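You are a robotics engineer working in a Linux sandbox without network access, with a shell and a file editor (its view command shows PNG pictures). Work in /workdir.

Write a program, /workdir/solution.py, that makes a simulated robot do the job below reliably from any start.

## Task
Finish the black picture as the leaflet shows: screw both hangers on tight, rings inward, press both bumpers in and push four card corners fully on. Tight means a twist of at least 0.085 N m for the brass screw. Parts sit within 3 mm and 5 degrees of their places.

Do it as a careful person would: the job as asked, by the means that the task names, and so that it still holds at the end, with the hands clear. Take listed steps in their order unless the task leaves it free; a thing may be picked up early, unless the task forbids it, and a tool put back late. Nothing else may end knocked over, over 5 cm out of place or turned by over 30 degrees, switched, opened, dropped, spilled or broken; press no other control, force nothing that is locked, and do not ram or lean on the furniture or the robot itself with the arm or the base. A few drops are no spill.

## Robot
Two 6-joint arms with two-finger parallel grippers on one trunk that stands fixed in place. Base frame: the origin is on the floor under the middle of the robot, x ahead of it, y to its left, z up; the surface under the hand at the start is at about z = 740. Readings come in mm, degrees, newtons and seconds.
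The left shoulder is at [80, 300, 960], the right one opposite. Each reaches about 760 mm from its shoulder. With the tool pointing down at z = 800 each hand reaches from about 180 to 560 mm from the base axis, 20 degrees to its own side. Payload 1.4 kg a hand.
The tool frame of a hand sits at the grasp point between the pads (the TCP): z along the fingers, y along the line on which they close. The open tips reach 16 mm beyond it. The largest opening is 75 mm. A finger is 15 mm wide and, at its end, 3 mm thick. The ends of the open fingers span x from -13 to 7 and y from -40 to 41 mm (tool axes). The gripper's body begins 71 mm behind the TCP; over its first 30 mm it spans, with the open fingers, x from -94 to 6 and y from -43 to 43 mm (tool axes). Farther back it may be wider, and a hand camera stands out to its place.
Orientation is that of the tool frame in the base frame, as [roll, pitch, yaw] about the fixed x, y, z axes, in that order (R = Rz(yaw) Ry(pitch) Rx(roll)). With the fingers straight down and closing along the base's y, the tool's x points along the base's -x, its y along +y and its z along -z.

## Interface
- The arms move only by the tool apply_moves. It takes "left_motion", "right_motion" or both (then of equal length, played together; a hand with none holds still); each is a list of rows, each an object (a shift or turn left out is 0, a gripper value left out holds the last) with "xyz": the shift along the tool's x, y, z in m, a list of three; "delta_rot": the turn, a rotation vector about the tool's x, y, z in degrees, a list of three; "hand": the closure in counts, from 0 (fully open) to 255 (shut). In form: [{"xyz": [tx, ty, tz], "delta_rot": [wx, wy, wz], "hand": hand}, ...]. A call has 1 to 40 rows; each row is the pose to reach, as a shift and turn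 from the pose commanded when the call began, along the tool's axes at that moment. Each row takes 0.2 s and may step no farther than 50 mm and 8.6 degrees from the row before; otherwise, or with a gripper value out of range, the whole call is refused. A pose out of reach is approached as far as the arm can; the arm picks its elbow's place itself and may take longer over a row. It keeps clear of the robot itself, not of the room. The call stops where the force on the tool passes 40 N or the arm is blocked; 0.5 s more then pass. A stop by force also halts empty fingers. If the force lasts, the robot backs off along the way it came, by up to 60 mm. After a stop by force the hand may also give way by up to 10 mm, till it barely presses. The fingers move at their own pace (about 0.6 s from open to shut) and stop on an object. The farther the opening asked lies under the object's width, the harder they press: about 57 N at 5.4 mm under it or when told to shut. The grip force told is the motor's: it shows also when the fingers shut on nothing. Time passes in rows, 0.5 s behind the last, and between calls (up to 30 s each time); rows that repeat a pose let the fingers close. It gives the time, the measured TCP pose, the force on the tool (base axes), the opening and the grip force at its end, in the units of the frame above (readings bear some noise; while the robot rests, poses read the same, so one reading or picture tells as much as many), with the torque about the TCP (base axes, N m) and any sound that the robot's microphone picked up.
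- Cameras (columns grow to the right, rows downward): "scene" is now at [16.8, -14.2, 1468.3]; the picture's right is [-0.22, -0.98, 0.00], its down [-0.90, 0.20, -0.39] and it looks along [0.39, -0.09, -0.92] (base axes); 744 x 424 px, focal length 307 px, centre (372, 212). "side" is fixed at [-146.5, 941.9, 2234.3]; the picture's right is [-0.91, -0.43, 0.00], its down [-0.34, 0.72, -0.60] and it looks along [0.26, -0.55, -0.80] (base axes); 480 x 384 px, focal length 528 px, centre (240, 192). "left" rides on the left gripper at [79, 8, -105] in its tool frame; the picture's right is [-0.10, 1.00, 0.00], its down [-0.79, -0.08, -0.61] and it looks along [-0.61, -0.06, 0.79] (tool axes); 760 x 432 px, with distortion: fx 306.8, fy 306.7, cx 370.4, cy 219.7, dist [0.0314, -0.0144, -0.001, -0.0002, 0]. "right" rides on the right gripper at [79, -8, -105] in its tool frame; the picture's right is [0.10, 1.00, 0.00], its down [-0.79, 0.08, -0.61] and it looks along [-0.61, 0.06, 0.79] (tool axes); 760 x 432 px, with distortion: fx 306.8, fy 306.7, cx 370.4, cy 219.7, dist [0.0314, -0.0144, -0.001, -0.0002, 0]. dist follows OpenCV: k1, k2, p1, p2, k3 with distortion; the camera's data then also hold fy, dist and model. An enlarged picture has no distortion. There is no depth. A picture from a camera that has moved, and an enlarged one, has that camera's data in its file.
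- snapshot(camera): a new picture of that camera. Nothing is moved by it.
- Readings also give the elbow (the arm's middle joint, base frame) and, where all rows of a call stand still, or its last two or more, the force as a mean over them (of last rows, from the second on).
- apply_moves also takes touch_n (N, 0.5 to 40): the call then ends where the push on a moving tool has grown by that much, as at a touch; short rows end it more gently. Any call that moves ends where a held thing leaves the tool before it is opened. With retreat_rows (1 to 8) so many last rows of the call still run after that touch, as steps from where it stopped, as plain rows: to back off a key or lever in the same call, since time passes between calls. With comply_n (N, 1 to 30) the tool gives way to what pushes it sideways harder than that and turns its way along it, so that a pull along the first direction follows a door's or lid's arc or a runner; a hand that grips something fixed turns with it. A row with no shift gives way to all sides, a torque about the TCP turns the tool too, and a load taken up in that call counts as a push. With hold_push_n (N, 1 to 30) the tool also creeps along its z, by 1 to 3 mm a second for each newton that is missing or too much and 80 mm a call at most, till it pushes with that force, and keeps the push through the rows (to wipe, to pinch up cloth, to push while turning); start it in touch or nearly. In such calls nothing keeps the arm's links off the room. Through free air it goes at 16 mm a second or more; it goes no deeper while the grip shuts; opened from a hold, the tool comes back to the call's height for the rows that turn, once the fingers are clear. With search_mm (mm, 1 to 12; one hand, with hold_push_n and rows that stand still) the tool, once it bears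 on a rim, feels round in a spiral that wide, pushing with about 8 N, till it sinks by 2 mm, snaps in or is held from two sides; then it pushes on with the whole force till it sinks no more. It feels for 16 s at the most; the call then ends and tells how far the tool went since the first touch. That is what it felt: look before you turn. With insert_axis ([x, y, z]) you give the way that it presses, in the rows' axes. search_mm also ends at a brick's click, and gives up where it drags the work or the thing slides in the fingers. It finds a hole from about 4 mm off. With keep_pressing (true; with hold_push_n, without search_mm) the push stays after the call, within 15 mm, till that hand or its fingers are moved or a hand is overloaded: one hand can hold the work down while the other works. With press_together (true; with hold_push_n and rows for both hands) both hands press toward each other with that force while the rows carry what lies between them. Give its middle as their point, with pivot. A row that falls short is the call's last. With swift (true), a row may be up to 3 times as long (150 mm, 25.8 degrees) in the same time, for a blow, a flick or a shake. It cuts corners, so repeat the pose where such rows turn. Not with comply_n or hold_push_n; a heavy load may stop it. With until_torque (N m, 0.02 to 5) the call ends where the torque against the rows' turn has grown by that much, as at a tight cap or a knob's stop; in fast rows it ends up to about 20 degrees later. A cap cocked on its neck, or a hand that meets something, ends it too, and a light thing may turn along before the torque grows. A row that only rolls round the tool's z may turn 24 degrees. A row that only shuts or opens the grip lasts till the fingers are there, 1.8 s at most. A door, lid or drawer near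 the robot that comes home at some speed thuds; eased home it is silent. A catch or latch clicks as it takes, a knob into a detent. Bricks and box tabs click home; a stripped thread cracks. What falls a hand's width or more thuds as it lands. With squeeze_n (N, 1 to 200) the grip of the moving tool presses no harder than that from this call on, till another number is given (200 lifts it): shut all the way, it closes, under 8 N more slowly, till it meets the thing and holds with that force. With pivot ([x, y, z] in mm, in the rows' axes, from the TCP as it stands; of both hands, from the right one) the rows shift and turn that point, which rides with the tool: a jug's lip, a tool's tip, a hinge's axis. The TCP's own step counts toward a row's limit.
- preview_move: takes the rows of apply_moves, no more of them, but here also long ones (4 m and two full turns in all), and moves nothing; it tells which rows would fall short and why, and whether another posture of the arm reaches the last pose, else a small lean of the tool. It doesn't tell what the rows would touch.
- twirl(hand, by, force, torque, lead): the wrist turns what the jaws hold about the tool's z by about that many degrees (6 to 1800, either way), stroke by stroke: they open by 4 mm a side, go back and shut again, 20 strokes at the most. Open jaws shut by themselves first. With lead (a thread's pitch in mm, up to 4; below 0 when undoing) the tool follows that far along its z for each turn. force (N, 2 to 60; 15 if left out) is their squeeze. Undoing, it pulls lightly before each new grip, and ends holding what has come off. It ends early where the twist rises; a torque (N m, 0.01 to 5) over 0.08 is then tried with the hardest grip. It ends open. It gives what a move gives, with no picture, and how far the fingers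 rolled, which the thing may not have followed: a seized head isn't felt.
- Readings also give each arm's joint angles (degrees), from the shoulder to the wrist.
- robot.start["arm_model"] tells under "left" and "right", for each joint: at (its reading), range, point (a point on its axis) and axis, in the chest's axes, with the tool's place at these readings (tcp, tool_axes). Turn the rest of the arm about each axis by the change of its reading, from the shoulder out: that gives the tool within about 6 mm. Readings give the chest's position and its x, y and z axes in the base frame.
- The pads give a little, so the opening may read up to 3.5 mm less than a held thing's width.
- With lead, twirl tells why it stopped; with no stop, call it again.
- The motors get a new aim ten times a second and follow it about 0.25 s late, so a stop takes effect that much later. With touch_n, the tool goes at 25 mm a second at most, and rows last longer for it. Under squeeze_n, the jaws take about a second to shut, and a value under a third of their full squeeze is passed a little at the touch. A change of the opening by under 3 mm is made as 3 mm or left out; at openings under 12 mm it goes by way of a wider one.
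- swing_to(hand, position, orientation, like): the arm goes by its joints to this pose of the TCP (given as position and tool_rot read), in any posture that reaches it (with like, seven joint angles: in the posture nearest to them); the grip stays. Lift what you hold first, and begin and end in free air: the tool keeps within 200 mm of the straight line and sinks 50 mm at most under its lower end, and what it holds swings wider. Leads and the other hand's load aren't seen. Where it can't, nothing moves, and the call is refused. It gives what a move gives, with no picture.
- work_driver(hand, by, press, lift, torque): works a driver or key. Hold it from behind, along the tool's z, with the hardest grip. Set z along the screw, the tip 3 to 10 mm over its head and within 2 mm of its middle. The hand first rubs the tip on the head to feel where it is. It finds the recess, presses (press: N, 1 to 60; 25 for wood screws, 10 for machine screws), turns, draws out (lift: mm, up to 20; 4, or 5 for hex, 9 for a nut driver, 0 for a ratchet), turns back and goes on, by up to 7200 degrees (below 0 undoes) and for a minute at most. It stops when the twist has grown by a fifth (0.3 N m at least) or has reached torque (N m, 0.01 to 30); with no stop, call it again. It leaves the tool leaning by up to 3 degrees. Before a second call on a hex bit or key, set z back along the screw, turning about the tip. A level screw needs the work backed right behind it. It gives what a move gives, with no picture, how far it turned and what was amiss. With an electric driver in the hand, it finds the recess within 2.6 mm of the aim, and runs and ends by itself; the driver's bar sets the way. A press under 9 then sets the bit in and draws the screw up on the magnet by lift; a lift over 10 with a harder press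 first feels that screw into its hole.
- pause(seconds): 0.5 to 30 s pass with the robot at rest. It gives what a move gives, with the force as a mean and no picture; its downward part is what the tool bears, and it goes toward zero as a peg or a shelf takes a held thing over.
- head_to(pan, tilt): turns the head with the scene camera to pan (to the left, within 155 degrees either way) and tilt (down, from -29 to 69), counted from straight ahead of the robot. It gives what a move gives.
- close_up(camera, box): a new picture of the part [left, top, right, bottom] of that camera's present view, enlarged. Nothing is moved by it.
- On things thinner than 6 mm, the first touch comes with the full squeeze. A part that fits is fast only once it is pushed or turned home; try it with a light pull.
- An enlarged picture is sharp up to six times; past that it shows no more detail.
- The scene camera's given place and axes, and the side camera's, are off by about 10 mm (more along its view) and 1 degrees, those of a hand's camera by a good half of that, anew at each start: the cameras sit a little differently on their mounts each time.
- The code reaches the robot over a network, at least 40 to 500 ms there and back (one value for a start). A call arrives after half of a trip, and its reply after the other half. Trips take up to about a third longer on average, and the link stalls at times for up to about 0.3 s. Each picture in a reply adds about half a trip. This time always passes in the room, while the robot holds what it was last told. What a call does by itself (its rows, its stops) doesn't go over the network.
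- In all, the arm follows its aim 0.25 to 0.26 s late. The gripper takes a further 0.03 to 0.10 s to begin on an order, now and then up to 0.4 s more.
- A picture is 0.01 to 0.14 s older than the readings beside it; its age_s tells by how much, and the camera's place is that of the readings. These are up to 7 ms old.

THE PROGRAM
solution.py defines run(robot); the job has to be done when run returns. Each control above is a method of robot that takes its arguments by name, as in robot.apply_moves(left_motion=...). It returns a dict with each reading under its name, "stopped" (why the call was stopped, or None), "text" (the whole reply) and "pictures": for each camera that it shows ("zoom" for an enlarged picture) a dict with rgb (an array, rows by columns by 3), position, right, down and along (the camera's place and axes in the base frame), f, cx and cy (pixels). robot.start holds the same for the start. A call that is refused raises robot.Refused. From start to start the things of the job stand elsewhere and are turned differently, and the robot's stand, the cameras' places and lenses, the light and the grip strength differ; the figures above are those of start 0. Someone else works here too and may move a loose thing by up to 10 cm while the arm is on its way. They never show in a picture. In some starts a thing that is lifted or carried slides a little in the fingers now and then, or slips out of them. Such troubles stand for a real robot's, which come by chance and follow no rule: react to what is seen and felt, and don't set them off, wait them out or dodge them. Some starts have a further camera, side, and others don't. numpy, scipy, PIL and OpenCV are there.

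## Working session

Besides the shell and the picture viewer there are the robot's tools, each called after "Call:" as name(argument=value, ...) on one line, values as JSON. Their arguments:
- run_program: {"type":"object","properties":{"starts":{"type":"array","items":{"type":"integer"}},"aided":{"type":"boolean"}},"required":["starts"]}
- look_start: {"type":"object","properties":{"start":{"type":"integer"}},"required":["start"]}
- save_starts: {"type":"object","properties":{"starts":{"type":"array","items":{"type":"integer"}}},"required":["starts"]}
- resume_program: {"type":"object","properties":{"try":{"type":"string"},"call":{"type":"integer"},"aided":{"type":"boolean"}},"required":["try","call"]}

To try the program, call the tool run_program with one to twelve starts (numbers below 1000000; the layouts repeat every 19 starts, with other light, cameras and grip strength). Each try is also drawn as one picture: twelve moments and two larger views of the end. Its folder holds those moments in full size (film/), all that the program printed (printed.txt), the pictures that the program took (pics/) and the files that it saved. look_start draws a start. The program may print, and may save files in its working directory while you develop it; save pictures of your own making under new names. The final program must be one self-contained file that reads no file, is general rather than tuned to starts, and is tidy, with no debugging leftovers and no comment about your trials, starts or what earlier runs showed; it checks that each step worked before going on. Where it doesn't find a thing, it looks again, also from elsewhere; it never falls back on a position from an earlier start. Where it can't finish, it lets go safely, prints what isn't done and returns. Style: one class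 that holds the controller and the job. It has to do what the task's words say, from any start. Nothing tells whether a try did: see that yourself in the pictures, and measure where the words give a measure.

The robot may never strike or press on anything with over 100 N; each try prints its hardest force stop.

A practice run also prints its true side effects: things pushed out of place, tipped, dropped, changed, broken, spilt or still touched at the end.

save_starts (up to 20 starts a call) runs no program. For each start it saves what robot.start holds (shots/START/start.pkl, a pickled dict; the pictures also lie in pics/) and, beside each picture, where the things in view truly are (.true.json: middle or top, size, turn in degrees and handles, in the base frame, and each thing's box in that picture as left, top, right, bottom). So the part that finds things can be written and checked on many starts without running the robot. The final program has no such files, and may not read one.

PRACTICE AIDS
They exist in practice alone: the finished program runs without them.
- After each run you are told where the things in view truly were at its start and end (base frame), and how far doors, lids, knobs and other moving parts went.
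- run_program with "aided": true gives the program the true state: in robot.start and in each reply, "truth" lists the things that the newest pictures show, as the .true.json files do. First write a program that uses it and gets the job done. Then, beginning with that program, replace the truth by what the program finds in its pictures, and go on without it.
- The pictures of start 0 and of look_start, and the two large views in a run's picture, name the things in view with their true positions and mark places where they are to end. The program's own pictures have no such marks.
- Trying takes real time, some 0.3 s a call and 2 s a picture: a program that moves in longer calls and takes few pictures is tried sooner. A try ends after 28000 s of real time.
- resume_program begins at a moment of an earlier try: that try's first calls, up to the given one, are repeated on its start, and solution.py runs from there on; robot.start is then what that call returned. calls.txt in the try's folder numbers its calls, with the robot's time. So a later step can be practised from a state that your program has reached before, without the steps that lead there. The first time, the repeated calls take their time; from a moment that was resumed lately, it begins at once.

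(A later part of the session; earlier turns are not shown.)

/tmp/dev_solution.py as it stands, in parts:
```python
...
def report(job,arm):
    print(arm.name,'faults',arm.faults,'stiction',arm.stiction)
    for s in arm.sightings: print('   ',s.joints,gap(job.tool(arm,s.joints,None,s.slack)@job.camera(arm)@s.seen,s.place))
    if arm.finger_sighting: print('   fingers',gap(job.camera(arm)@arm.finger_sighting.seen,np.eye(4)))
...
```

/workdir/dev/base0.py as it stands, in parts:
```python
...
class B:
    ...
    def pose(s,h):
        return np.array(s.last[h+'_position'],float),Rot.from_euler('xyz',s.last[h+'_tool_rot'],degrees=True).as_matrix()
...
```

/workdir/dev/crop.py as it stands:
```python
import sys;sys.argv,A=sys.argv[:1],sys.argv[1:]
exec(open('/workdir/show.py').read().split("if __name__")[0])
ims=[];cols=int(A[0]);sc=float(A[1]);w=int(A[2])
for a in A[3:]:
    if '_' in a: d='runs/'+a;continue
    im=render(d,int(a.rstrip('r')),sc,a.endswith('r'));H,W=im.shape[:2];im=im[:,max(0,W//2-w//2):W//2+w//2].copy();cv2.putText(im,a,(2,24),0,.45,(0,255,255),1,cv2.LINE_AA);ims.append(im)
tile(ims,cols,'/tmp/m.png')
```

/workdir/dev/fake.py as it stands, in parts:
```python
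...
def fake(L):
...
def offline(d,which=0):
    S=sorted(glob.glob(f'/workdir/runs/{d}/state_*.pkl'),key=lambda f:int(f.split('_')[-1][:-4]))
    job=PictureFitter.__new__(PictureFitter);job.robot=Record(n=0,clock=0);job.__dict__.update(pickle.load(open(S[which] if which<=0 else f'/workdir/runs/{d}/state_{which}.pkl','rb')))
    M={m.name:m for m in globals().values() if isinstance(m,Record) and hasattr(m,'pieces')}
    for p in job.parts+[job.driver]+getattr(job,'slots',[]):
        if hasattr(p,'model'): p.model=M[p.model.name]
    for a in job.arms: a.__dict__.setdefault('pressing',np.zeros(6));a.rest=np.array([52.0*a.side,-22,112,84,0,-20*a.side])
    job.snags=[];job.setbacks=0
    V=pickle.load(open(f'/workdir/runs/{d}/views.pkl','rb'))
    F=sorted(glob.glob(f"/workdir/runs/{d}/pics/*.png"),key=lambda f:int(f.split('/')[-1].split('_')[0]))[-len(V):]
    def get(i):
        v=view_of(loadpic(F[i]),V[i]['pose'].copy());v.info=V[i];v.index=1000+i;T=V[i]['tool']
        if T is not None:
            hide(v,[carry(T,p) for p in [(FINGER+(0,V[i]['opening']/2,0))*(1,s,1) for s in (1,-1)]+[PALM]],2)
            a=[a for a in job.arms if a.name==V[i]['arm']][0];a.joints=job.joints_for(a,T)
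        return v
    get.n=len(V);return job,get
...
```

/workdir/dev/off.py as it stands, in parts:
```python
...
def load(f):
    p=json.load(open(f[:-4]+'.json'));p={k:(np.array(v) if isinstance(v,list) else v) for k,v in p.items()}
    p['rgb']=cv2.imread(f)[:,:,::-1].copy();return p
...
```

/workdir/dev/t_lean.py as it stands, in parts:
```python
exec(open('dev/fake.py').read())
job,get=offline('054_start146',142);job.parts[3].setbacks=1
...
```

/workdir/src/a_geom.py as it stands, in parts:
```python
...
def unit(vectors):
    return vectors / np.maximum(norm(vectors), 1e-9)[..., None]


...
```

```bash
cd /workdir && cat runs/04[0-9]_*/out.txt runs/05*/out.txt | grep "^move" | grep -v relay | grep -v corner | awk '{print $3, $5, $6}' | sort -k1,1 -k2,2n -k3,3n | uniq -c | awk '{printf "%s %s p%s:%s | ", $2,$3,$4,$1}'; echo; grep -H "^move" runs/04[0-9]_*/out.txt runs/05*/out.txt | grep -v relay | grep -v corner | grep -v hanger | awk '$6<-30'
```

```text
bumper 15 p-75.0:2 | bumper 15 p-70.0:1 | bumper 15 p-50.0:6 | bumper 15 p-40.0:1 | bumper 15 p-30.0:3 | bumper 15 p-15.0:2 | bumper 15 p-10.0:2 | bumper 15 p-5.0:5 | bumper 15 p0.0:30 | bumper 15 p5.0:9 | bumper 15 p10.0:6 | bumper 15 p30.0:10 | bumper 15 p40.0:2 | hanger 2 p-30.0:3 | hanger 2 p-20.0:2 | hanger 21.6 p-50.0:1 | hanger 21.6 p-45.0:1 | hanger 21.6 p-40.0:12 | hanger 21.6 p-37.5:7 | hanger 21.6 p-35.0:6 | hanger 21.6 p-30.0:14 | hanger 21.6 p-22.5:1 | hanger 21.6 p-20.0:10 | hanger 21.6 p-15.0:7 | hanger 21.6 p-10.0:12 | hanger 21.6 p-5.0:6 | hanger 21.6 p0.0:10 | hanger 21.6 p5.0:5 | hanger 21.6 p10.0:3 | hanger 21.6 p15.0:4 | hanger 21.6 p20.0:14 | hanger 21.6 p25.0:10 | hanger 21.6 p30.0:6 | hanger 21.6 p35.0:3 | hanger 21.6 p40.0:3 | screw 9 p-75.0:1 | screw 9 p-40.0:2 | screw 9 p-35.0:8 | screw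 9 p-30.0:18 | screw 9 p-25.0:16 | screw 9 p-20.0:10 | screw 9 p-15.0:11 | screw 9 p-10.0:4 | screw 9 p0.0:4 | screw 9 p5.0:2 | screw 9 p10.0:3 | screw 9 p15.0:1 | screw 9 p20.0:1 | screw 9 p30.0:7 | screw 9 p35.0:6 | screw 9 p40.0:2 | screw 9 p50.0:1 | screw 9 p60.0:1 | 
runs/040_start7/out.txt:move left screw right 9 -35.0 1.01  # 75 161.2
runs/041_start40/out.txt:move left screw right 9 -35.0 1.0  # 131 247.5
runs/041_start40/out.txt:move left screw right 9 -35.0 0.86  # 410 671.8
runs/041_start40/out.txt:move left screw right 9 -35.0 0.85  # 412 677.1
runs/041_start41/out.txt:move left screw left 9 -75.0 0.13  # 172 284.9
runs/041_start8/out.txt:move left bumper right 15 -40.0 0.6  # 319 542.3
runs/042_start48/out.txt:move left bumper right 15 -50.0 0.34  # 336 520.9
runs/043_start62/out.txt:move left screw right 9 -35.0 1.0  # 153 332.9
runs/045_start88/out.txt:move left bumper right 15 -50.0 0.31  # 399 784.2
runs/049_start92/out.txt:move right bumper left 15 -50.0 0.34  # 408 642.8
runs/051_start98/out.txt:move left screw left 9 -40.0 0.81  # 122 198.6
runs/052_start116/out.txt:move left screw right 9 -35.0 0.92  # 123 222.1
runs/052_start117/out.txt:move left screw left 9 -40.0 0.8  # 156 273.4
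runs/053_start140/out.txt:move left screw right 9 -35.0 0.76  # 143 204.6
runs/055_start138/out.txt:move right screw right 9 -35.0 1.13  # 219 339.4
runs/055_start145/out.txt:move left bumper right 15 -50.0 0.34  # 307 544.7
runs/055_start145/out.txt:move left bumper right 15 -50.0 0.29  # 328 596.5
runs/055_start145/out.txt:move left bumper right 15 -50.0 0.3  # 453 817.0
runs/055_start149/out.txt:move left bumper right 15 -75.0 0.09  # 466 724.2
runs/055_start149/out.txt:move left bumper right 15 -75.0 0.09  # 498 790.0
runs/055_start149/out.txt:move left bumper right 15 -70.0 0.07  # 530 854.2
```

```bash
cd /workdir && ./lg 055_start142 15 135 all | cut -c1-170 | grep -v "^spot"
```

```text
31:STEP draw_picture cradle # 39 93.0
draw left -30.0 0.59 0.3 # 39 93.0
truth black picture frame [500 -66 813] -90.0 0
truth picture cradle [500 -66 777] -90.0 0
picture [0.2 -0.7 0.4 -0.1 -0.1 -0.1] 0.74 0.64 v 23
>> #62 stopped in row 3 (left hand): the held thing left the tool; the commanded pose is now the measured one
track [19.8 1.7 0 0 0 -0.7] 0.45 1.0 tilt 0.48 v 24
cradle: the cradle did not slide
track [1.4 1.7 0 0 0 -0.7] 0.0 1.0 tilt 1.09 v 25
track [48.1 1.6 0 0 0 -0.7] 0.87 1.0 tilt 0.14 v 26
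43:STEP draw_picture cradle # 69 141.6
44:STEP mount_hanger left screw # 70 141.6
45:move left hanger right 21.6 10.0 0.17 # 70 141.6
first left hanger [1.4 -1.3 0.7 1.1 0.7 0.8] 0.8 v 28
see left hanger [-1.1 -0.2 -0.4 1 0.6 1.3] 0.69 1.0 v 29
see left hanger [0.6 -0.4 0.1 0.1 0 0.4] 0.68 1.0 v 30
again 12.92
left screw: the fingers do not get to the hanger
track [0.6 0 0 0 0 0] 0.86 1.0 tilt 0.4 v 31
review left hanger [-0.8 1.3 0 0 0 -1.2] 0.69 1.0 v 32
review right hanger [0.1 0 0 0 0 0.2] 0.73 1.0 v 33
56:STEP mount_hanger left screw # 96 183.8
57:move left hanger right 21.6 -30.0 1.09 relay # 96 183.8
first left hanger [0.1 -1.4 0.6 -0.2 -0.2 0.6] 0.76 v 34
see left hanger [-0.1 -0.8 -0.3 0.2 0.2 0.2] 0.57 1.0 v 35
see left hanger [-1 0.4 -0.4 1 1 0.2] 0.57 1.0 v 36
again 3.52
pinch 0.51 11 w 22.1 [0.6 0 0 0.3 0.2 0]
held [-0.4 -0.5 -0.6 0.2 -1.1 -0.8] 0.57 0.57 0.89 22.1 v 37
held [0.2 0 -0.2 0.9 0.1 -0.2] 0.66 0.66 0.9 22.1 v 38
65:move left hanger left 21.6 -35.0 0.91 # 123 231.4
first left hanger [-1.3 -1.1 -0.6 0.1 0.9 0.2] 0.81 v 39
see left hanger [1.6 0 -0.4 0.1 -1 0.2] 0.69 1.0 v 40
see left hanger [1.3 -0.6 -0.9 -0.2 -0.2 0.2] 0.62 1.0 v 41
pinch 1.14 9 w 21.8 [0.1 0 0.6 -0.3 0 0.1]
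held [0.1 -0.3 0 0.3 0.1 -0.4] 0.61 0.61 0.92 21.8 v 42
held [-0.3 0.1 -0.2 0.6 1.6 0.3] 0.53 0.53 0.94 21.8 v 43
picture [0.3 0 0.3 -0.1 -0.1 -0.1] 0.86 0.77 v 44
swoop [-0.9 -1.9 2.4] # 145
picture [0.5 0.1 0.3 -0.2 -0.1 -0.1] 0.84 0.75 v 45
swoop [0.2 0.6 4] # 147
picture [0.4 0 0.2 -0.1 -0.1 -0.1] 0.85 0.76 v 46
swoop [0.1 -0.5 0.1] # 149
held [-0.1 0 -0.2 0.8 0.3 0.4] 0.5 0.5 0.94 21.8 v 47
picture [0.3 0.1 0.1 -0.2 -0.1 -0.1] 0.84 0.74 v 48
gauge [0.1 -0.6 0.4]
picture [0.2 0 0.1 -0.2 -0.1 -0.1] 0.83 0.74 v 49
slid [0.1 -1.5 0.2 0.5 0.3 -0.9] # 152
picture [0 -0.4 0 -0.1 0 -0.1] 0.85 0.74 v 50
slid [0.4 0.1 0.2 0.2 0.7 -0.5] # 156
picture [0.5 0.1 0.6 -0.2 -0.1 -0.1] 0.84 0.81 v 51
see left hanger [0.3 1.3 0 0.1 0 1.6] 0.52 1.0 v 52
OFFSET left hanger [0.3 1.3 0 0.1 0 1.6] TRUE [0.7 1.6 -0.3] yaw -90.0 tilt 0
88:move left screw right 9 -25.0 1.01 # 160 287.7
first left screw [0 0.5 1.1 -0.7 -0.4 1.9] 0.85 v 53
see left screw [-4.4 -1.6 -0.8 -0.3 -0.3 -1.5] 0.21 1.0 v 54
left screw: the screw is not where it was
track [0 0 0 0 0 0] 0.87 0.94 tilt 0.4 v 55
review right bumper [0.2 0.1 0 0 0 -24] 0.84 1.0 v 56
examine [587.6 -272.4 759.9] [] v 58
98:STEP mount_hanger left screw # 172 314.6
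99:move left screw right 5 140.0 1.02 relay # 172 314.6
first left screw [9.2 -3.7 -0.6 -4.5 -3.6 -35.2] 0.47 v 60
101:move left screw right 5 130.0 0.15 relay # 174 323.8
first left screw [4 2.2 0.5 3.8 0.8 17.3] 0.49 v 61
103:move left screw right 9 110.0 0.11 relay # 176 333.1
first left screw [-18 -5.2 -2 0.1 -0.1 0.5] 0.49 v 62
105:move left screw right 5 130.0 0.87 relay # 178 339.4
first left screw [11.2 4.8 1 -0.3 0.5 -4.5] 0.69 v 63
see left screw [1.2 -1.4 0 0.1 -0.1 -5.9] 0.5 0.64 v 64
see left screw [-1.6 -0.4 0.1 0 -0.1 3.9] 0.31 0.94 v 65
again 7.85
left screw: the fingers do not get to the screw
track [0 0 0 0 0 0] 0.87 0.94 tilt 0.4 v 66
review right hanger [0.1 0 0 0 0 -0.3] 0.72 1.0 v 67
review left screw [-6.4 0.7 0 0 0 30.8] 0.68 1.0 v 68
review right bumper [0 0 0 0 0 -24] 0.85 1.0 v 69
117:STEP mount_hanger left screw # 191 359.4
118:move left screw right 5 140.0 0.74 relay # 191 359.4
first left screw [7.6 -1.7 -7.7 -32.3 12.9 -27.5] 0.55 v 70
120:move left screw right 9 90.0 0.31 relay # 193 369.4
first left screw [20.3 2.9 1.7 -0.2 0 -2.5] 0.69 v 71
122:move left screw right 9 80.0 0.72 relay # 195 375.3
first left screw [-9.3 0.7 -1.2 0.6 -0.2 0.3] 0.1 v 72
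left screw: the screw is not where it was
track [0 0 0 0 0 0] 0.87 0.94 tilt 0.4 v 73
review right bumper [0 0 0 0 0 0] 0.85 1.0 v 74
examine [560.6 -326.6 756.4] [] v 76
```

```bash
cd /workdir && ./lg 055_start165 350 395 all | cut -c1-190; grep -n "bumper" runs/055_start165/printed.txt | tail -8 | cut -c1-250
```

```text
350:move right bumper right 15 -30.0 0.69 # 434 676.0
first right bumper [-1.3 -1.4 0.6 0.6 -0.6 -1.6] 0.9 v 201
see right bumper [0.3 0.3 -0.4 -0.1 0.5 1.7] 0.68 1.0 v 202
see right bumper [0.2 0.2 0 -0.6 0.6 1.4] 0.63 1.0 v 203
pinch 0.4 2 w 13.2 [-0.3 -0.1 -0.2 0.3 0.1 -0.1]
held [-0.8 0.4 1.5 -0.4 0.2 0.6] 0.55 SLID 0.66 0.75 13.2 v 204
INJECT drop right bumper [231 -433.3 880]
>> #447 heard: thud, thud
>> #448 heard: thud, thud
right bumper: injected drop
track [0 -0.1 0 0 0 0.1] 0.91 0.81 tilt 0.39 v 205
spot bumper [243.2 -171.9 755.6] -1.0 0.51 v 221
364:STEP fit_bumper right bumper # 488 801.7
right bumper: the bumper is not where it was
track [0 0 0 0 0 0] 0.91 0.81 tilt 0.39 v 226
spot bumper [432.4 -181.7 839.6] -1.0 0.7 v 244
370:STEP fit_bumper right bumper # 521 919.6
371:move right bumper right 15 140.0 0.5 relay # 521 919.6
first right bumper [-0.5 -2.8 -1.7 -0.3 0.3 -0.6] 0.54 v 245
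see right bumper [3.5 1.6 0.3 -0.3 0 0.1] 0.2 1.0 v 246
right bumper: the bumper is not where it was
track [0 0 0 0 0 0] 0.91 0.81 tilt 0.4 v 247
review left hanger [-0.1 0 0 0 0 -0.2] 0.74 0.77 v 248
review right hanger [-0.1 0.1 0 0 0 -0.5] 0.68 0.72 v 249
SEAT upper right corner [0.6 0.6 0.1 1] False v 250 TRUE [-54.3 335.6 -59] yaw -175.0 tilt 90
examine [431.9 -184.6 830.1] [('bumper', np.float64(-1.0), np.float64(0.72)), ('bumper', np.float64(-0.72), np.float64(0.49)), ('bumper', np.float64(-1.0), np.float64(0.75)), ('bumper', np.f
382:STEP fit_bumper right bumper # 533 961.1
383:move right bumper right 15 140.0 0.37 relay # 533 961.1
first right bumper [0 -2.1 -1.3 -0.1 -0.2 -0.4] 0.53 v 253
see right bumper [1.9 2.6 1.6 -0.1 -0.1 0] 0.21 0.83 v 254
right bumper: the bumper is not where it was
track [0 0 0 0 0 0] 0.91 0.81 tilt 0.39 v 255
review left hanger [0 0 0 0 0 -0.1] 0.71 0.76 v 256
review right hanger [0 0 0 0 0 0] 0.67 0.72 v 257
SEAT upper right corner [0.6 0.6 0.1 1] False v 258 TRUE [-54.3 335.6 -59] yaw -175.0 tilt 90
examine [432.1 -184.3 830.5] [('bumper', np.float64(-0.71), np.float64(0.49)), ('bumper', np.float64(-0.72), np.float64(0.54)), ('bumper', np.float64(-0.71), np.float64(0.53)), ('bumper', np
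spot bumper [432.3 -180.6 839.6] -1.0 0.69 v 274
395:STEP fit_corner upper left corner # 585 1143.1
```

```bash
cd /workdir && python3 dev/crop.py 5 0.7 330 055_start142 53 54 58 60 61 62 63 64 65 68 70 71 72 76 30; grep -n -i "screw\|cradle\|picture" runs/055_start142/printed.txt | tail -12 | cut -c1-250; sed -n 52,66p runs/055_start142/calls.txt | cut -c1-250
```

```text
52 119.8 s apply_moves
53 121.2 s apply_moves
54 122.7 s apply_moves
55 123.7 s apply_moves
56 124.8 s apply_moves
57 125.8 s apply_moves
58 127.2 s apply_moves
59 128.2 s apply_moves
60 129.4 s apply_moves
61 130.4 s apply_moves
62 132.0 s apply_moves
63 133.0 s apply_moves
64 134.6 s apply_moves
65 136.7 s apply_moves
66 141.6 s apply_moves
```

View /tmp/m.png

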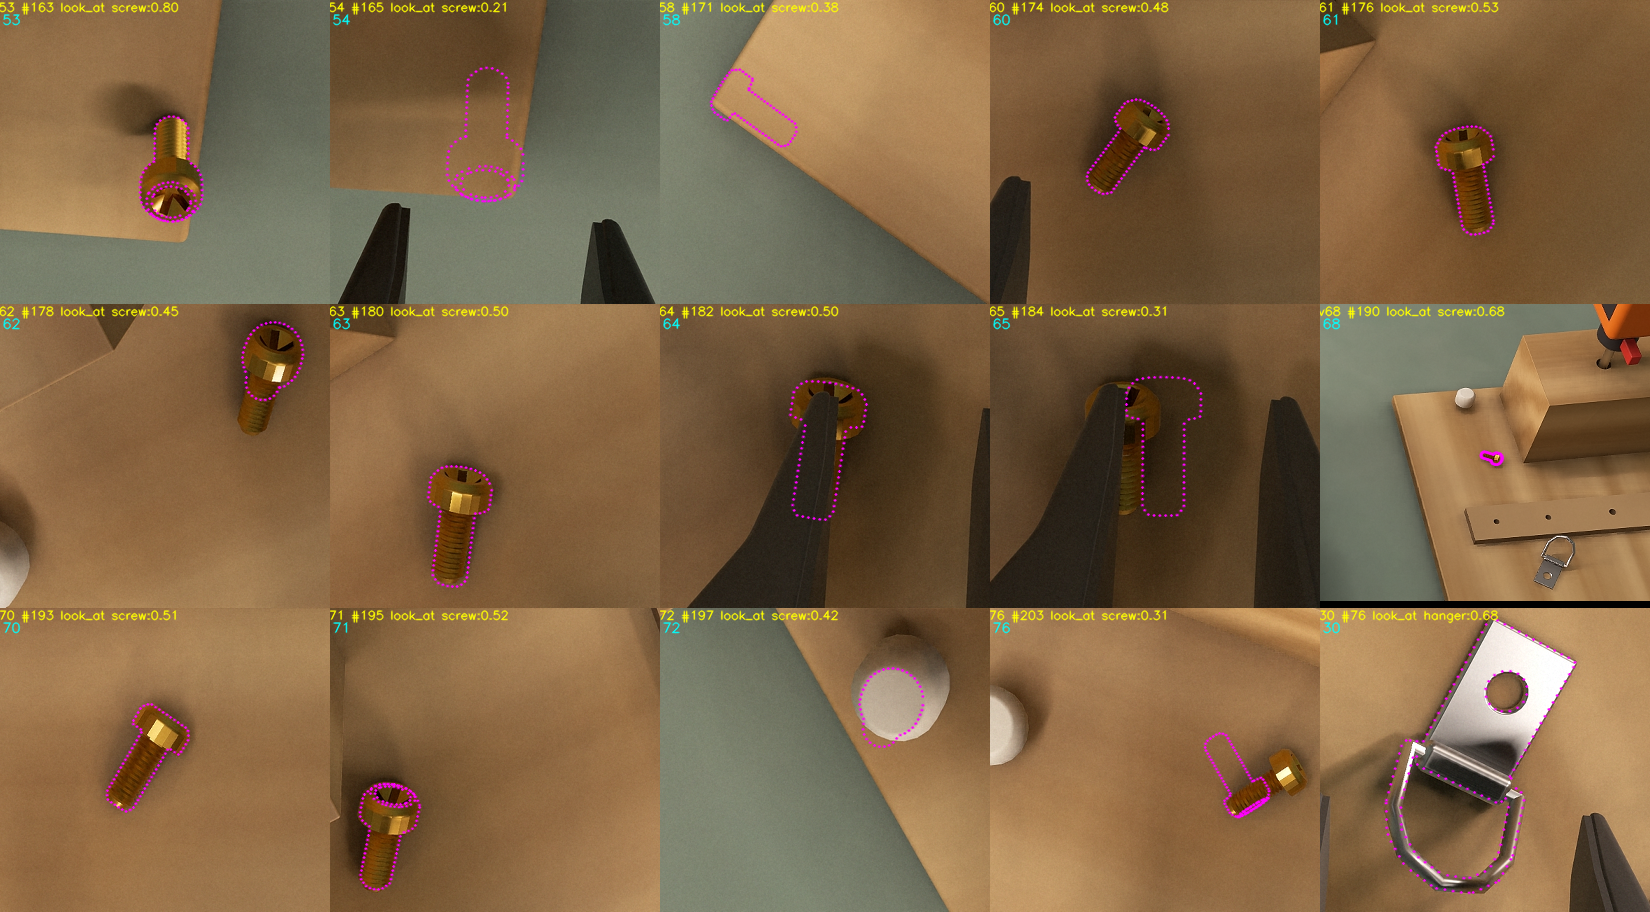

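```bash
cd /workdir && ls runs/055_start142 | head -30; sed -n 91,94p runs/055_start142/out.txt | cut -c1-900;  sed -n 110,112p runs/055_start142/out.txt | cut -c1-900; sed -n 124,126p runs/055_start142/out.txt | cut -c1-900; cat dev/hook.py | head -80
```

```text
calls.txt
film
film.png
moves.pkl
out.txt
pics
printed.txt
solution.py
state_165.pkl
state_186.pkl
state_197.pkl
state_39.pkl
state_643.pkl
state_67.pkl
state_843.pkl
state_92.pkl
views.pkl
left screw: the screw is not where it was
TROUBLE
== checkpoint  call 165 t=302.0
   track [-0.01  0.01 -0.   -0.    0.   -0.  ] 0.87 0.94 tilt 0.4 v 55
left screw: the fingers do not get to the screw
TROUBLE
== checkpoint  call 186 t=354.5
left screw: the screw is not where it was
TROUBLE
== checkpoint  call 197 t=380.7


import sys, time, pickle, traceback
np.set_printoptions(precision=2, suppress=True, linewidth=220)
class Spy:
    def __init__(s, robot):
        s._r = robot; s.start = robot.start; s.Refused = robot.Refused; s.n = 0; s.truth = {}; s.clock = robot.start.get('clock', 0); s.things = robot.start.get('truth', [])
    def __getattr__(s, name):
        f = getattr(s._r, name)
        def g(**k):
            r = f(**k); s.n += 1; s.clock = r.get('clock', s.clock)
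            if r.get('truth'): s.things = r['truth']
            if name not in ('snapshot', 'close_up'):
                for l in r['text'].split('\n'):
                    if 'stops so far' not in l and not l.startswith(('left_', 'right_', 'clock', 'chest', 'head', 'left joints', 'right joints')): print(f'   >> #{s.n}', l[:260])
            return r
        return g
VIEWS = []
_look = PictureFitter.look
def look(self, arm=None, points=None):
    v = _look(self, arm, points); v.index = len(VIEWS)
    VIEWS.append(dict(call=self.robot.n, arm=arm and arm.name, pose=v.pose.copy(), tool=self.tool(arm) if arm else None, opening=arm and arm.opening, by=sys._getframe(1).f_code.co_name, fits=[]))
    return v
PictureFitter.look = look
MOVES = []
_send = PictureFitter.send
def send(self, arm, aims, *a, **k):
    j0, a0 = arm.joints, arm.aim; r = _send(self, arm, aims, *a, **k)
    MOVES.append(dict(call=self.robot.n, side=arm.side, j0=j0, a0=a0, aims=aims, j1=arm.joints, raw=self.reply.get(arm.name + '_joint angles'), by=sys._getframe(2).f_code.co_name)); return r
PictureFitter.send = send
def state(job):
    return {k: v for k, v in job.__dict__.items() if k not in ('robot', 'reply')}
def checkpoint(job, tag=''):
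    pickle.dump(state(job), open(f'state_{job.robot.n}.pkl', 'wb')); print(f'== checkpoint {tag} call {job.robot.n} t={job.robot.clock}')
def tell(job, *names):
    for t in job.robot.things:
        if any(n in t['name'] for n in names): print('   truth', t['name'], t['centre'], t.get('yaw'), t.get('tilt'), t.get('now', ''), t.get('axis', ''))
def run(robot):
    out = sys.stdout; sys.stdout = open('out.txt', 'w', buffering=1); t0 = time.time()
    spy = Spy(robot)
    try: experiment(spy)
    except Exception: traceback.print_exc(file=sys.stdout); print('EXC', file=out)
    print('wall', time.time() - t0, 'cpu', time.process_time(), 'views', len(VIEWS))
    pickle.dump(VIEWS, open('views.pkl', 'wb')); pickle.dump(MOVES, open('moves.pkl', 'wb'))
def draw(view, items, name=None, scale=1, crop=False):
    im=cv2.resize(np.clip(view.image,0,255).astype(np.uint8),None,fx=scale,fy=scale,interpolation=cv2.INTER_CUBIC)
    for model,pose in items:
        pts,n,_=outline(view,model,pose)
        for u in (project(view,carry(pose,pts))+.5)*scale-.5:
            if abs(u).max()<1e4: cv2.circle(im,(int(u[0]*16),int(u[1]*16)),12,(255,0,255),-1,cv2.LINE_AA,4)
    if name: cv2.imwrite(name,im[:,:,::-1])
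    return im
_align = align
def align(view, model, *a, **k):
    f = _align(view, model, *a, **k)
    if getattr(view, 'index', 1e9) < len(VIEWS): VIEWS[view.index]['fits'].append((model.name, inverse(view.pose) @ f.pose, f.score))
    return f
def resume(robot, path, call=None):
    job = PictureFitter.__new__(PictureFitter); job.robot = robot
    job.__dict__.update(pickle.load(open('/workdir/runs/' + path, 'rb')))
    M = {m.name: m for m in globals().values() if isinstance(m, Record) and hasattr(m, 'pieces')}
    for p in job.parts + [job.driver]:
        if hasattr(p, 'model'): p.model = M[p.model.name]
    for a in job.arms: a.__dict__.setdefault('weight', 0)
    job.__dict__.setdefault('random',np.random.default_rng(0))
    robot.n = call or int(path.split('_')[-1][:-4])
    job.take_in(robot.pause(seconds=0.5))
    return job
def report(job,arm):
    print(arm.name,'faults',arm.faults,'stiction',arm.stiction)
    for s in arm.sightings: print('   ',s.joints,gap(job.tool(arm,s.joints,None,s.slack)@job.camera(arm)@s.seen,s.place))
    if arm.finger_sighting: print('   fingers',gap(job.camera(arm)@arm.finger_sighting.seen,np.eye(4)))
KINDS={'corner protector':CORNER,'strap hanger':HANGER,'brass screw':SCREW,'wall bumper':BUMPER}
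FRAMES=[(350,-66),(500,-66),(550,-66),(550,34),(500,-116),(550,-66),(350,-116),(500,-16),(450,-166),(500,-66),(400,-16),(400,-66),(400,-66),(400,-166),(450,-16),(500,-116),(400,-16),(400,34),(350,-66)]
def true_parts(job,layout,things=None):
    import glob,json
    G=job.picture@inverse(shift(*FRAMES[layout],824));job.gauge=G
    T=things or {(t['name'],tuple(t['centre'])):t for f in glob.glob(f'/workdir/shots/{layout}/pics/*.true.json') for t in json.load(open(f))['things']}.values()
    job.parts=[]
    for t in sorted(T,key=lambda t:(t['name'],t['centre'])):
```

```bash
cd /workdir && cat src/i_find.py
```

```text
    # ------------------------------------------------------------ finding the loose parts

    def box_corners(self, box):
        return carry(inverse(box[0]), brick(*np.c_[-box[1], box[1]]))

    def mask_room(self, view, tall=('leaflet', 'driver', 'block')):
        """Hides the robot and the tall things in the view."""
        pieces = [self.box_corners(box) for box in [SHELF] + [box for name, box in self.boxes.items() if name in tall]]
        for arm in self.arms:
            _, shoulder, elbow, _ = arm_frames(arm.side, arm.joints)
            if norm(view.pose[:3, 3] - self.tool(arm)[:3, 3]) > 160:
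                balls = np.vstack([np.c_[self.spheres(arm, arm.joints)], beads(shoulder - (0, 0, 50), elbow, 7, 45)])
                pieces += [ball[:3] + circle(ball[3] + 4) @ view.pose[:3, :3].T for ball in balls]
        for piece in pieces:
            piece = np.linspace(piece[:, None], piece, 9).reshape(-1, 3) if len(piece) == 8 else piece
            ahead = carry(inverse(view.pose), piece)[:, 2] > 25
            hide(view, [piece[ahead]] if ahead.sum() > 2 else [])
        return view

    def level_under(self, points):
        """The height of what a part would rest on at these places."""
        levels = np.full(np.shape(points)[:-1], TABLE_Z)
        for name in ('parts board', 'corner board', 'rack', 'block', 'picture'):
            bottom, top = self.box_corners(self.boxes[name])[:, 2].reshape(4, 2).mean(0)
            over = self.box_distance(self.boxes[name], points * (1, 1, 0) + (0, 0, top - 2)) < 0
            levels[over & (points[..., 2] > bottom - 15)] = top
        return levels

    def sunk(self, model, pose):
        """How far the part, so posed, reaches into what it rests on."""
        return self.level_under(carry(pose, [model.middle]))[0] - carry(pose, model.points)[:, 2].min()

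    def footings(self, view, pixel, model):
        """The places at which the part could stand to show at the pixel."""
        places, around = [], np.vstack([np.zeros(3), circle(0.4 * model.radius + 2, count=6)])
        line = np.vstack([on_level(view, pixel, z) for z in np.arange(TABLE_Z, PICTURE_Z + 30, 4)])
        for level in np.unique(self.level_under(line[:, None] + around)):
            middle = on_level(view, pixel, level + 0.45 * model.radius + 2)[0]
            if level in self.level_under(middle + around) and self.in_sight(view.pose[:3, 3], middle, ('fence',), -6):
                places.append(shift(*middle[:2], level))
        return places

    @staticmethod
    def shows_stem(view, pose):
        """Whether a bumper on end has its stem up; its other end is smooth."""
        middle = carry(pose, (0, 0, 10.8)) + (0, 0, 5.3)
        near = aimed_view(view, middle, np.clip(5.3 * unit(view.pose[:3, 3] - middle)[2] - 1.5, 1.3, 2.9), 0.4)
        shade = np.log(blur(near.image.mean(2), 0.8) + 8)
        ramp = np.c_[np.indices(shade.shape).reshape(2, -1).T, np.ones(shade.size)]
        return np.std(shade.ravel() - ramp @ np.linalg.pinv(ramp) @ shade.ravel()) > 0.05

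    def identify(self, view, model, pixel, guess=None):
        """The best fit of the part near the pixel: posed like the guess, resting in any way or, after a mishap, leaning."""
        reach, level = (0.8 * model.radius, 7) if guess is None else (17, 1.5)
        best, places = Record(score=0.0), self.footings(view, pixel, model)
        if guess is not None:
            best = self.try_poses(view, model, guess[None], reach, level, -0.06, best)
        for rank, rest in enumerate([*model.rests, *model.leans]):
            if rank == len(model.rests) and not (any(part.setbacks for part in self.parts) and 0.3 < best.score < model.sure):
                break
            yaws = np.arange(0.0, 360 / len(model.alike) if abs(rest[2, 2]) > 0.99 else 360, 12 if model.radius > 15 else 20)
            handicap = 0.08 * (rank > (model.alike is not ROUND)) + 0.03 * (rank >= len(model.rests))
            for place in places:
                best = self.try_poses(view, model, place @ turn('z', yaws) @ rest, reach, level, handicap, best)
        return best

    def try_poses(self, view, model, poses, reach, level, handicap, best):
        """The best fit of the part within reach of one of the poses, or the best so far."""
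        leaning = handicap > 0.1
        for rough, start in search(view, model, poses, reach, model.pitch / 2, 2, level):
            if rough < max(0.25, 0.6 * best.score):
                continue
            rise, sight = (start - poses[0])[2, 3], (start - view.pose)[:3, 3]
            start = shift(*sight * (np.clip(rise, -2, 2) - rise) / sight[2]) @ start
            reaches = self.reaches(view, model, start)
            if leaning:
                start = align(view, model, start, spread(3, 3, 2, 9, 9, 9), 2 * reaches).pose
            fit = align(view, model, start, spread(2, 2, 2 / level, 2, 2, 6), reaches)
            agreement, colour = likeness(view, model, fit.pose)
            fit.model, fit.score = model, 0.35 * fit.score * fit.seen + 0.65 * agreement - handicap
            fit.score -= (0.7 if handicap < 0 else 2) * norm(np.clip(tints(colour), *model.tints) - tints(colour))
            fit.score -= 0.06 * (abs(self.sunk(model, fit.pose)) > 3.5 and not leaning)
            if model is BUMPER and abs(start[2, 2]) > 0.95 and unit((view.pose - start)[:3, 3])[2] > 0.6:
                fit.score += max(handicap, 0) - 0.35 * (self.shows_stem(view, fit.pose) != (start[2, 2] < 0))
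            fit.tint = tints(colour), agreement  # DEV
            best = max(best, fit, key=lambda fit: fit.score)
        return best

    @staticmethod
    def busy_spots(view):
        """The pixels round which edges run many ways."""
        grain = norm(on_level(view, np.array(view.hidden.shape[::-1]) / 2, BOARD_Z) - view.pose[:3, 3])[0] / view.focal[0]
        field = edge_field(view.image, 5.0) * (view.hidden == 0)
        size, real, imaginary = np.moveaxis(blur(np.dstack([abs(field), field.real, field.imag]), 4 / grain), -1, 0)
        busy = size - np.hypot(real, imaginary)
        peaks = (busy == cv2.dilate(busy, np.ones((int(18 / grain),) * 2))) & (busy > 0.22) & (view.hidden == 0)
        return np.argwhere(peaks)[np.argsort(-busy[peaks]), ::-1].astype(float)[:14]

    def spot(self, view, models):
        """Fits of the models to whatever stands out in the view and is not known."""
        fits = []
        for pixel in self.busy_spots(self.mask_parts(self.mask_room(view))):
            for model in models:
                fit = self.identify(view, model, pixel)
                if fit.score > model.sure - 0.15 and (fit.score > model.sure or fit.pose[2, 3] < PICTURE_Z - 5):
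                    print('   spot', model.name, fit.pose[:3, 3], fit.pose[2, 2].round(2), round(fit.score, 2), 'v', view.index)  # DEV
                    fits.append(fit)
                if fit.score > 0.75:
                    break
        return fits

    def let_down_at(self, place):
        """How often a part was taken to be at the place in vain."""
        return sum(norm(place - other) < 14 for other in self.let_downs)

    def claim(self, fits, allowance):
        """Gives the best of the fits to the parts whose places aren't known."""
        for fit in sorted(fits, key=lambda fit: -fit.score):
            model, middle = fit.model, carry(fit.pose, fit.model.middle)
            doubt = 0.1 * min(self.let_down_at(middle), 2)
            taken = any(norm(middle - carry(part.pose, part.model.middle)) < 0.55 * (model.radius + part.model.radius)
                        for part in self.parts if part.pose is not None and {model.name, part.model.name} != {'hanger', 'screw'})
            missing = [part for part in self.parts if part.model is model and part.pose is None]
            if missing and not taken and fit.score - doubt > model.sure - allowance:
                min(missing, key=lambda part: norm(part.hint - middle)).pose = fit.pose

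    def scan(self, parts, by_hand=False):
        """Looks for the parts round their hints with the scene camera, and then with the hands' where that can't see."""
        models = [model for model in (SCREW, BUMPER, HANGER, CORNER) if any(part.model is model for part in parts)]
        radius = max(model.radius for model in models)
        places = carry(self.picture, np.vstack([brick(np.arange(-220, 221, 20), np.arange(-560, 521, 20), (0,)),
                                                brick((-115, -90, -60, 60, 90, 115), (-92, -75, -55, 55, 75, 92), (-80,))]))
        places[:, 2] = self.level_under(places) + 8
        chance = sum(np.exp(-(norm((places - part.hint)[:, :2]) / width)**2) * 170 / width
                     for part in parts if part.pose is None for width in (70, 170))
        unseen, fits = np.ones(len(places)), []
        for hand_held, reach in ((False, 55 + 1.8 * radius), (True, 60 + radius))[:1 + by_hand]:
            untried = hand_held | self.in_sight(np.broadcast_to(self.scene_pose[:3, 3], places.shape), places, margin=0)
            for _ in range(10):
                wanted = [model for model in models if any(part.model is model and part.pose is None for part in parts)]
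                worth = chance * unseen * untried
                gain = np.exp(-(norm(places[:, None] - places) / reach)**6) @ worth * (1 + 0.1 * self.random.random(len(places)))
                if not wanted or gain.max() < 0.5:
                    break
                centre = places[gain.argmax()]
                near = norm(places - centre) < 0.7 * reach
                arm = self.peer(centre, places[near], worth[near]) if hand_held else None
                untried &= ~near
                if arm or not hand_held:
                    view = self.look(arm, centre + brick((-reach, reach), (-reach, reach), (0,)))
                    fits += self.spot(view, wanted)
                    self.claim(fits, 0)
                    shown = in_view(view, project(view, places[:, None] + circle(radius, count=6))).all(1)
                    shown &= self.in_sight(np.broadcast_to(view.pose[:3, 3], places.shape), places, margin=8)
                    unseen[shown], untried[shown] = 0.08, False
            self.claim(fits, 0.15 if hand_held == by_hand else 0.04)

    def back_shades(self):
        """The fine shading of the picture's back for the scene camera, and where nothing known covers it."""
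        view = self.mask_parts(self.mask_room(self.look(None, carry(self.picture, 1.1 * PICTURE.points))))
        pixels = project(view, carry(self.picture, PICTURE_BACK))
        image = sample(blur(view.image, 1), pixels)
        return np.log(image + 15) - np.log(cv2.medianBlur(image.astype(np.uint8), 61) + 15.0), in_view(view, pixels)

    def litter(self):
        """The places where something unknown lies on the picture's back, the plainest first."""
        shades, seen = self.back_shades()
        near = np.ones((3, 3), np.uint8)
        change = np.maximum(shades - cv2.dilate(self.bare, near), cv2.erode(self.bare, near) - shades).max(2)
        changed = blur(((change > 0.2) * cv2.erode(seen.astype(np.uint8), near, iterations=3)).astype(np.float32), 3) > 0.12
        places = [carry(self.picture, PICTURE_BACK[patch[:, 1], patch[:, 0]].mean(0)) for patch in patches(changed, least=30)]
        return [place + 8 * unit(self.scene_pose[:3, 3] - place) for place in places]

    def examine(self, place, parts, allowance):
        """Looks closely with a hand's camera whether one of the parts is at the place."""
        models = {part.model.name: part.model for part in parts if part.pose is None}.values()
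        arm = self.peer(place, [place], np.ones(1), (150.0, 190.0, 240.0)) if models else None
        if arm:
            view = self.mask_parts(self.look_at(arm, place, 22 + max(model.radius for model in models)))
            fits = [self.identify(view, model, pixel) for model in models
                    for pixel in project(view, place + np.vstack([np.zeros(3), circle(9, count=4)]))]
            print('   examine', place, [(fit.model.name, fit.pose[2, 2].round(2), round(fit.score, 2)) for fit in fits if fit.score > 0.35], 'v', view.index)  # DEV
            self.claim([fit for fit in fits if fit.score > 0], allowance)

    def peer(self, centre, places, worth, distances=(230.0, 280.0)):
        """Takes a hand's camera to where it best sees these places round the centre. Gives the arm, or None."""
        choices = []
        for arm in self.arms:
            self.park(self.other(arm))
            joints, cameras = self.viewpoints(arm, centre, distances, 18, ('picture',))
            shown = sum(share * self.in_sight(cameras[:, :3, 3], place, margin=8) for place, share in zip(places, worth))
            merits = shown / (worth.sum() + 0.01) - 0.3 * cameras[:, 2, 2] - self.effort(arm, joints) / 1000
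            choices += zip(merits, itertools.repeat(arm), joints)
        for _, arm, joints in sorted(choices, key=lambda choice: -choice[0])[:3]:
            if self.travel(arm, joints, FULL_OPENING):
                return arm
        return None
```

```bash
cd /workdir && cat > /tmp/t.py <<'E'
exec(open('dev/fake.py').read())
d='055_start142'
job,get=offline(d,165);V=pickle.load(open(f'runs/{d}/views.pkl','rb'))
for i in (53,59,60,61,62,63,64,68,70,71,76):
    v=get(i);f=max([f for f in V[i]['fits'] if f[0]=='screw'],key=lambda f:f[2]);P=V[i]['pose']@f[1]
    print(i,V[i]['arm'],'cam',V[i]['pose'][:3,3],'sight',unit(P[:3,3]-V[i]['pose'][:3,3]),'tip',P[:3,3],'axis',P[:3,2],round(f[2],2), job.arms[1].joints)
print([(p.name,p.pose[:3,3] if p.pose is not None else None) for p in job.parts])
job,get=offline(d,39)
print([(p.name,p.pose[:3,3] if p.pose is not None else None) for p in job.parts])
for a in job.arms: report(job,a)
E
python3 /tmp/t.py; grep -n spot runs/055_start142/out.txt | head -30
```

```text
53 right cam [ 454.11 -284.26  914.2 ] sight [ 0.63  0.06 -0.77] tip [ 587.75 -272.41  751.85] axis [-0.01  0.    1.  ] 0.8 [ 51.86 -22.95 112.48  84.39   0.05 -19.65]
59 None cam [  12.79   -5.   1481.03] sight [ 0.55 -0.33 -0.76] tip [ 535.87 -319.49  761.05] axis [-0.18 -0.89 -0.41] 0.76 [ 51.86 -22.95 112.48  84.39   0.05 -19.65]
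60 right cam [ 540.03 -343.68  973.47] sight [ 0.02  0.1  -1.  ] tip [ 545.16 -323.2   760.43] axis [-0.66 -0.65 -0.38] 0.48 [ 51.86 -22.95 112.48  84.39   0.05 -19.65]
61 right cam [ 477.05 -305.09  955.5 ] sight [ 0.35 -0.08 -0.93] tip [ 549.15 -320.94  762.12] axis [-0.44 -0.8  -0.41] 0.53 [ 51.86 -22.95 112.48  84.39   0.05 -19.65]
62 right cam [ 478.11 -380.79  957.07] sight [ 0.23  0.23 -0.94] tip [ 525.75 -333.01  764.74] axis [-0.    0.01 -1.  ] 0.45 [ 51.86 -22.95 112.48  84.39   0.05 -19.65]
63 right cam [ 492.85 -322.09  950.72] sight [ 0.25  0.   -0.97] tip [ 542.28 -321.35  761.96] axis [-0.49 -0.77 -0.41] 0.5 [ 51.86 -22.95 112.48  84.39   0.05 -19.65]
64 right cam [ 492.08 -353.09  906.9 ] sight [ 0.33  0.19 -0.92] tip [ 543.46 -322.8   761.94] axis [-0.57 -0.71 -0.41] 0.5 [ 51.86 -22.95 112.48  84.39   0.05 -19.65]
68 None cam [  12.79   -5.   1481.03] sight [ 0.55 -0.33 -0.76] tip [ 537.41 -321.51  759.71] axis [-0.08 -0.91 -0.42] 0.68 [ 51.86 -22.95 112.48  84.39   0.05 -19.65]
70 right cam [ 544.46 -298.37  959.09] sight [ 0.   -0.12 -0.99] tip [ 545.01 -323.2   753.31] axis [-0.55 -0.82  0.17] 0.51 [ 51.86 -22.95 112.48  84.39   0.05 -19.65]
71 right cam [ 527.96 -390.15  957.88] sight [ 0.17  0.32 -0.93] tip [ 565.32 -320.28  754.97] axis [-0.58 -0.79  0.17] 0.52 [ 51.86 -22.95 112.48  84.39   0.05 -19.65]
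76 right cam [ 558.06 -327.76 1012.32] sight [-0.02 -0.03 -1.  ] tip [ 552.38 -335.66  753.1 ] axis [-0.78  0.61  0.16] 0.31 [ 51.86 -22.95 112.48  84.39   0.05 -19.65]
[('left hanger', array([507.04,  31.28, 823.99])), ('right hanger', array([ 428.09, -343.45,  750.75])), ('left screw', None), ('right screw', array([ 381.29, -331.89,  750.69])), ('left bumper', array([ 378.33, -294.69,  750.71])), ('right bumper', array([ 594.34, -321.96,  750.72])), ('upper left corner', array([442.66, 317.05, 750.47])), ('upper right corner', array([557.86, 303.91, 750.63])), ('lower left corner', array([546.51, 204.51, 750.71])), ('lower right corner', array([431.3 , 217.49, 750.72]))]
[('left hanger', array([ 414.99, -416.92,  750.74])), ('right hanger', array([ 428.  , -343.45,  750.75])), ('left screw', array([ 587.78, -272.9 ,  750.66])), ('right screw', array([ 381.29, -331.89,  750.69])), ('left bumper', array([ 378.33, -294.69,  750.71])), ('right bumper', array([ 594.34, -321.96,  750.72])), ('upper left corner', array([442.66, 317.05, 750.47])), ('upper right corner', array([557.86, 303.91, 750.63])), ('lower left corner', array([546.51, 204.51, 750.71])), ('lower right corner', array([431.3 , 217.49, 750.72]))]
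right faults [ 0.89 -0.15  0.24  4.3  -0.23  0.17  0.06  0.02  0.42  0.25 -0.09  9.76  4.12 -6.23  0.1  -0.91  0.03  1.2   1.86 -9.05  0.46  0.57  0.91] stiction [0.13 0.4  0.34 0.22 0.19 0.18]
    [ 45.36  37.47  70.8   61.43 -28.44 100.96] [-0.72  0.26 -0.62 -0.02 -0.25 -0.02]
    [ 15.65  32.26  80.15  51.95  25.87 105.1 ] [-0.41  0.28  0.24 -0.05 -0.08  0.06]
    [ 28.3    3.95 110.64  32.96  -2.52  35.58] [-0.05 -0.33  0.08 -0.23 -0.    0.01]
    [ 48.94  33.94  83.89  49.62 -38.35 -45.04] [-0.    0.32  0.22  0.05 -0.02 -0.02]
    [ 22.31  41.29  60.13  68.98  10.33 -61.29] [ 0.71 -0.28 -0.12  0.25  0.3  -0.03]
    [ 40.77  50.77  46.37  80.36 -21.88 -97.62] [ 0.31 -0.37  0.17  0.02  0.06 -0.01]
   fingers [ 0.1   0.01 -0.03 -0.26  1.03  0.25]
left faults [  0.7   -0.19   0.23   0.07   0.11   2.14   0.03   0.05   0.54   0.29  -0.1  -13.59   6.54  -2.5    0.07  -0.6    0.03  -0.95   0.01   4.28   0.02  -0.09   0.3 ] stiction [0.12 0.39 0.34 0.24 0.21 0.2 ]
    [ -53.32   51.54   47.35   67.38   27.27 -109.28] [-0.64 -0.22 -0.87  0.24 -0.25  0.02]
    [-23.68  49.51  41.24  73.79 -23.64 -99.8 ] [-0.3   0.02  0.33 -0.02 -0.28  0.05]
    [-43.05  22.29  87.06  44.62   8.57 -25.15] [0.1  0.24 0.06 0.18 0.06 0.05]
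    [-51.73  58.94  31.86  77.82  24.41  23.1 ] [ 0.38 -0.21  0.09  0.05  0.12  0.02]
    [-59.25  23.43  96.77  31.48  28.19  83.15] [-0.1   0.01  0.49 -0.19 -0.02 -0.07]
    [-35.82   8.72 118.01  13.81  -9.24  30.28] [ 0.28  0.19 -0.23 -0.05  0.1  -0.06]
   fingers [ 0.07 -0.04 -0.03  0.22  0.93 -0.15]
4:   spot screw [ 381.29 -331.89  750.69] 1.0 0.75 v 5
5:   spot hanger [ 428.   -343.45  750.75] 1.0 0.73 v 5
6:   spot screw [ 587.78 -272.9   750.66] 1.0 0.81 v 5
7:   spot screw [ 587.56 -272.82  750.9 ] 1.0 0.8 v 5
8:   spot hanger [ 414.99 -416.92  750.74] 1.0 0.73 v 5
9:   spot hanger [ 427.54 -343.98  750.72] 1.0 0.71 v 5
10:   spot hanger [ 414.97 -416.93  750.76] 1.0 0.73 v 5
11:   spot hanger [ 428.4  -344.58  750.42] 1.0 0.69 v 5
12:   spot bumper [ 378.33 -294.69  750.71] 1.0 0.83 v 5
13:   spot bumper [ 378.32 -294.66  750.74] 1.0 0.83 v 5
14:   spot bumper [ 594.44 -322.01  750.61] 1.0 0.79 v 6
15:   spot bumper [ 594.34 -321.96  750.72] 1.0 0.79 v 6
16:   spot corner [438.72 317.55 751.46] 1.0 0.62 v 7
17:   spot corner [543.41 204.94 751.55] 1.0 0.64 v 7
18:   spot corner [554.67 304.61 751.65] 1.0 0.63 v 7
19:   spot corner [427.66 218.65 751.39] 1.0 0.6 v 7
20:   spot corner [543.51 205.22 751.39] 1.0 0.65 v 7
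21:   spot corner [557.86 303.91 750.63] 1.0 0.82 v 7
22:   spot corner [546.51 204.51 750.71] 1.0 0.81 v 7
23:   spot corner [442.66 317.05 750.47] 1.0 0.83 v 7
24:   spot corner [439.01 317.62 751.22] 1.0 0.64 v 7
25:   spot corner [427.44 218.25 751.38] 1.0 0.58 v 8
26:   spot corner [431.3  217.49 750.72] 1.0 0.77 v 8
27:   spot corner [427.58 218.16 751.21] 1.0 0.58 v 8
28:   spot corner [431.36 217.56 750.57] 1.0 0.77 v 8
29:   spot corner [431.26 217.51 750.73] 1.0 0.77 v 8
97:   spot screw [ 535.87 -319.49  761.05] -0.41 0.64 v 59
130:   spot screw [ 541.98 -323.    753.14] 0.16 0.56 v 77
131:   spot screw [ 536.76 -320.8   760.79] -0.36 0.59 v 78
132:   spot screw [ 536.57 -320.79  760.94] -0.38 0.59 v 79
```

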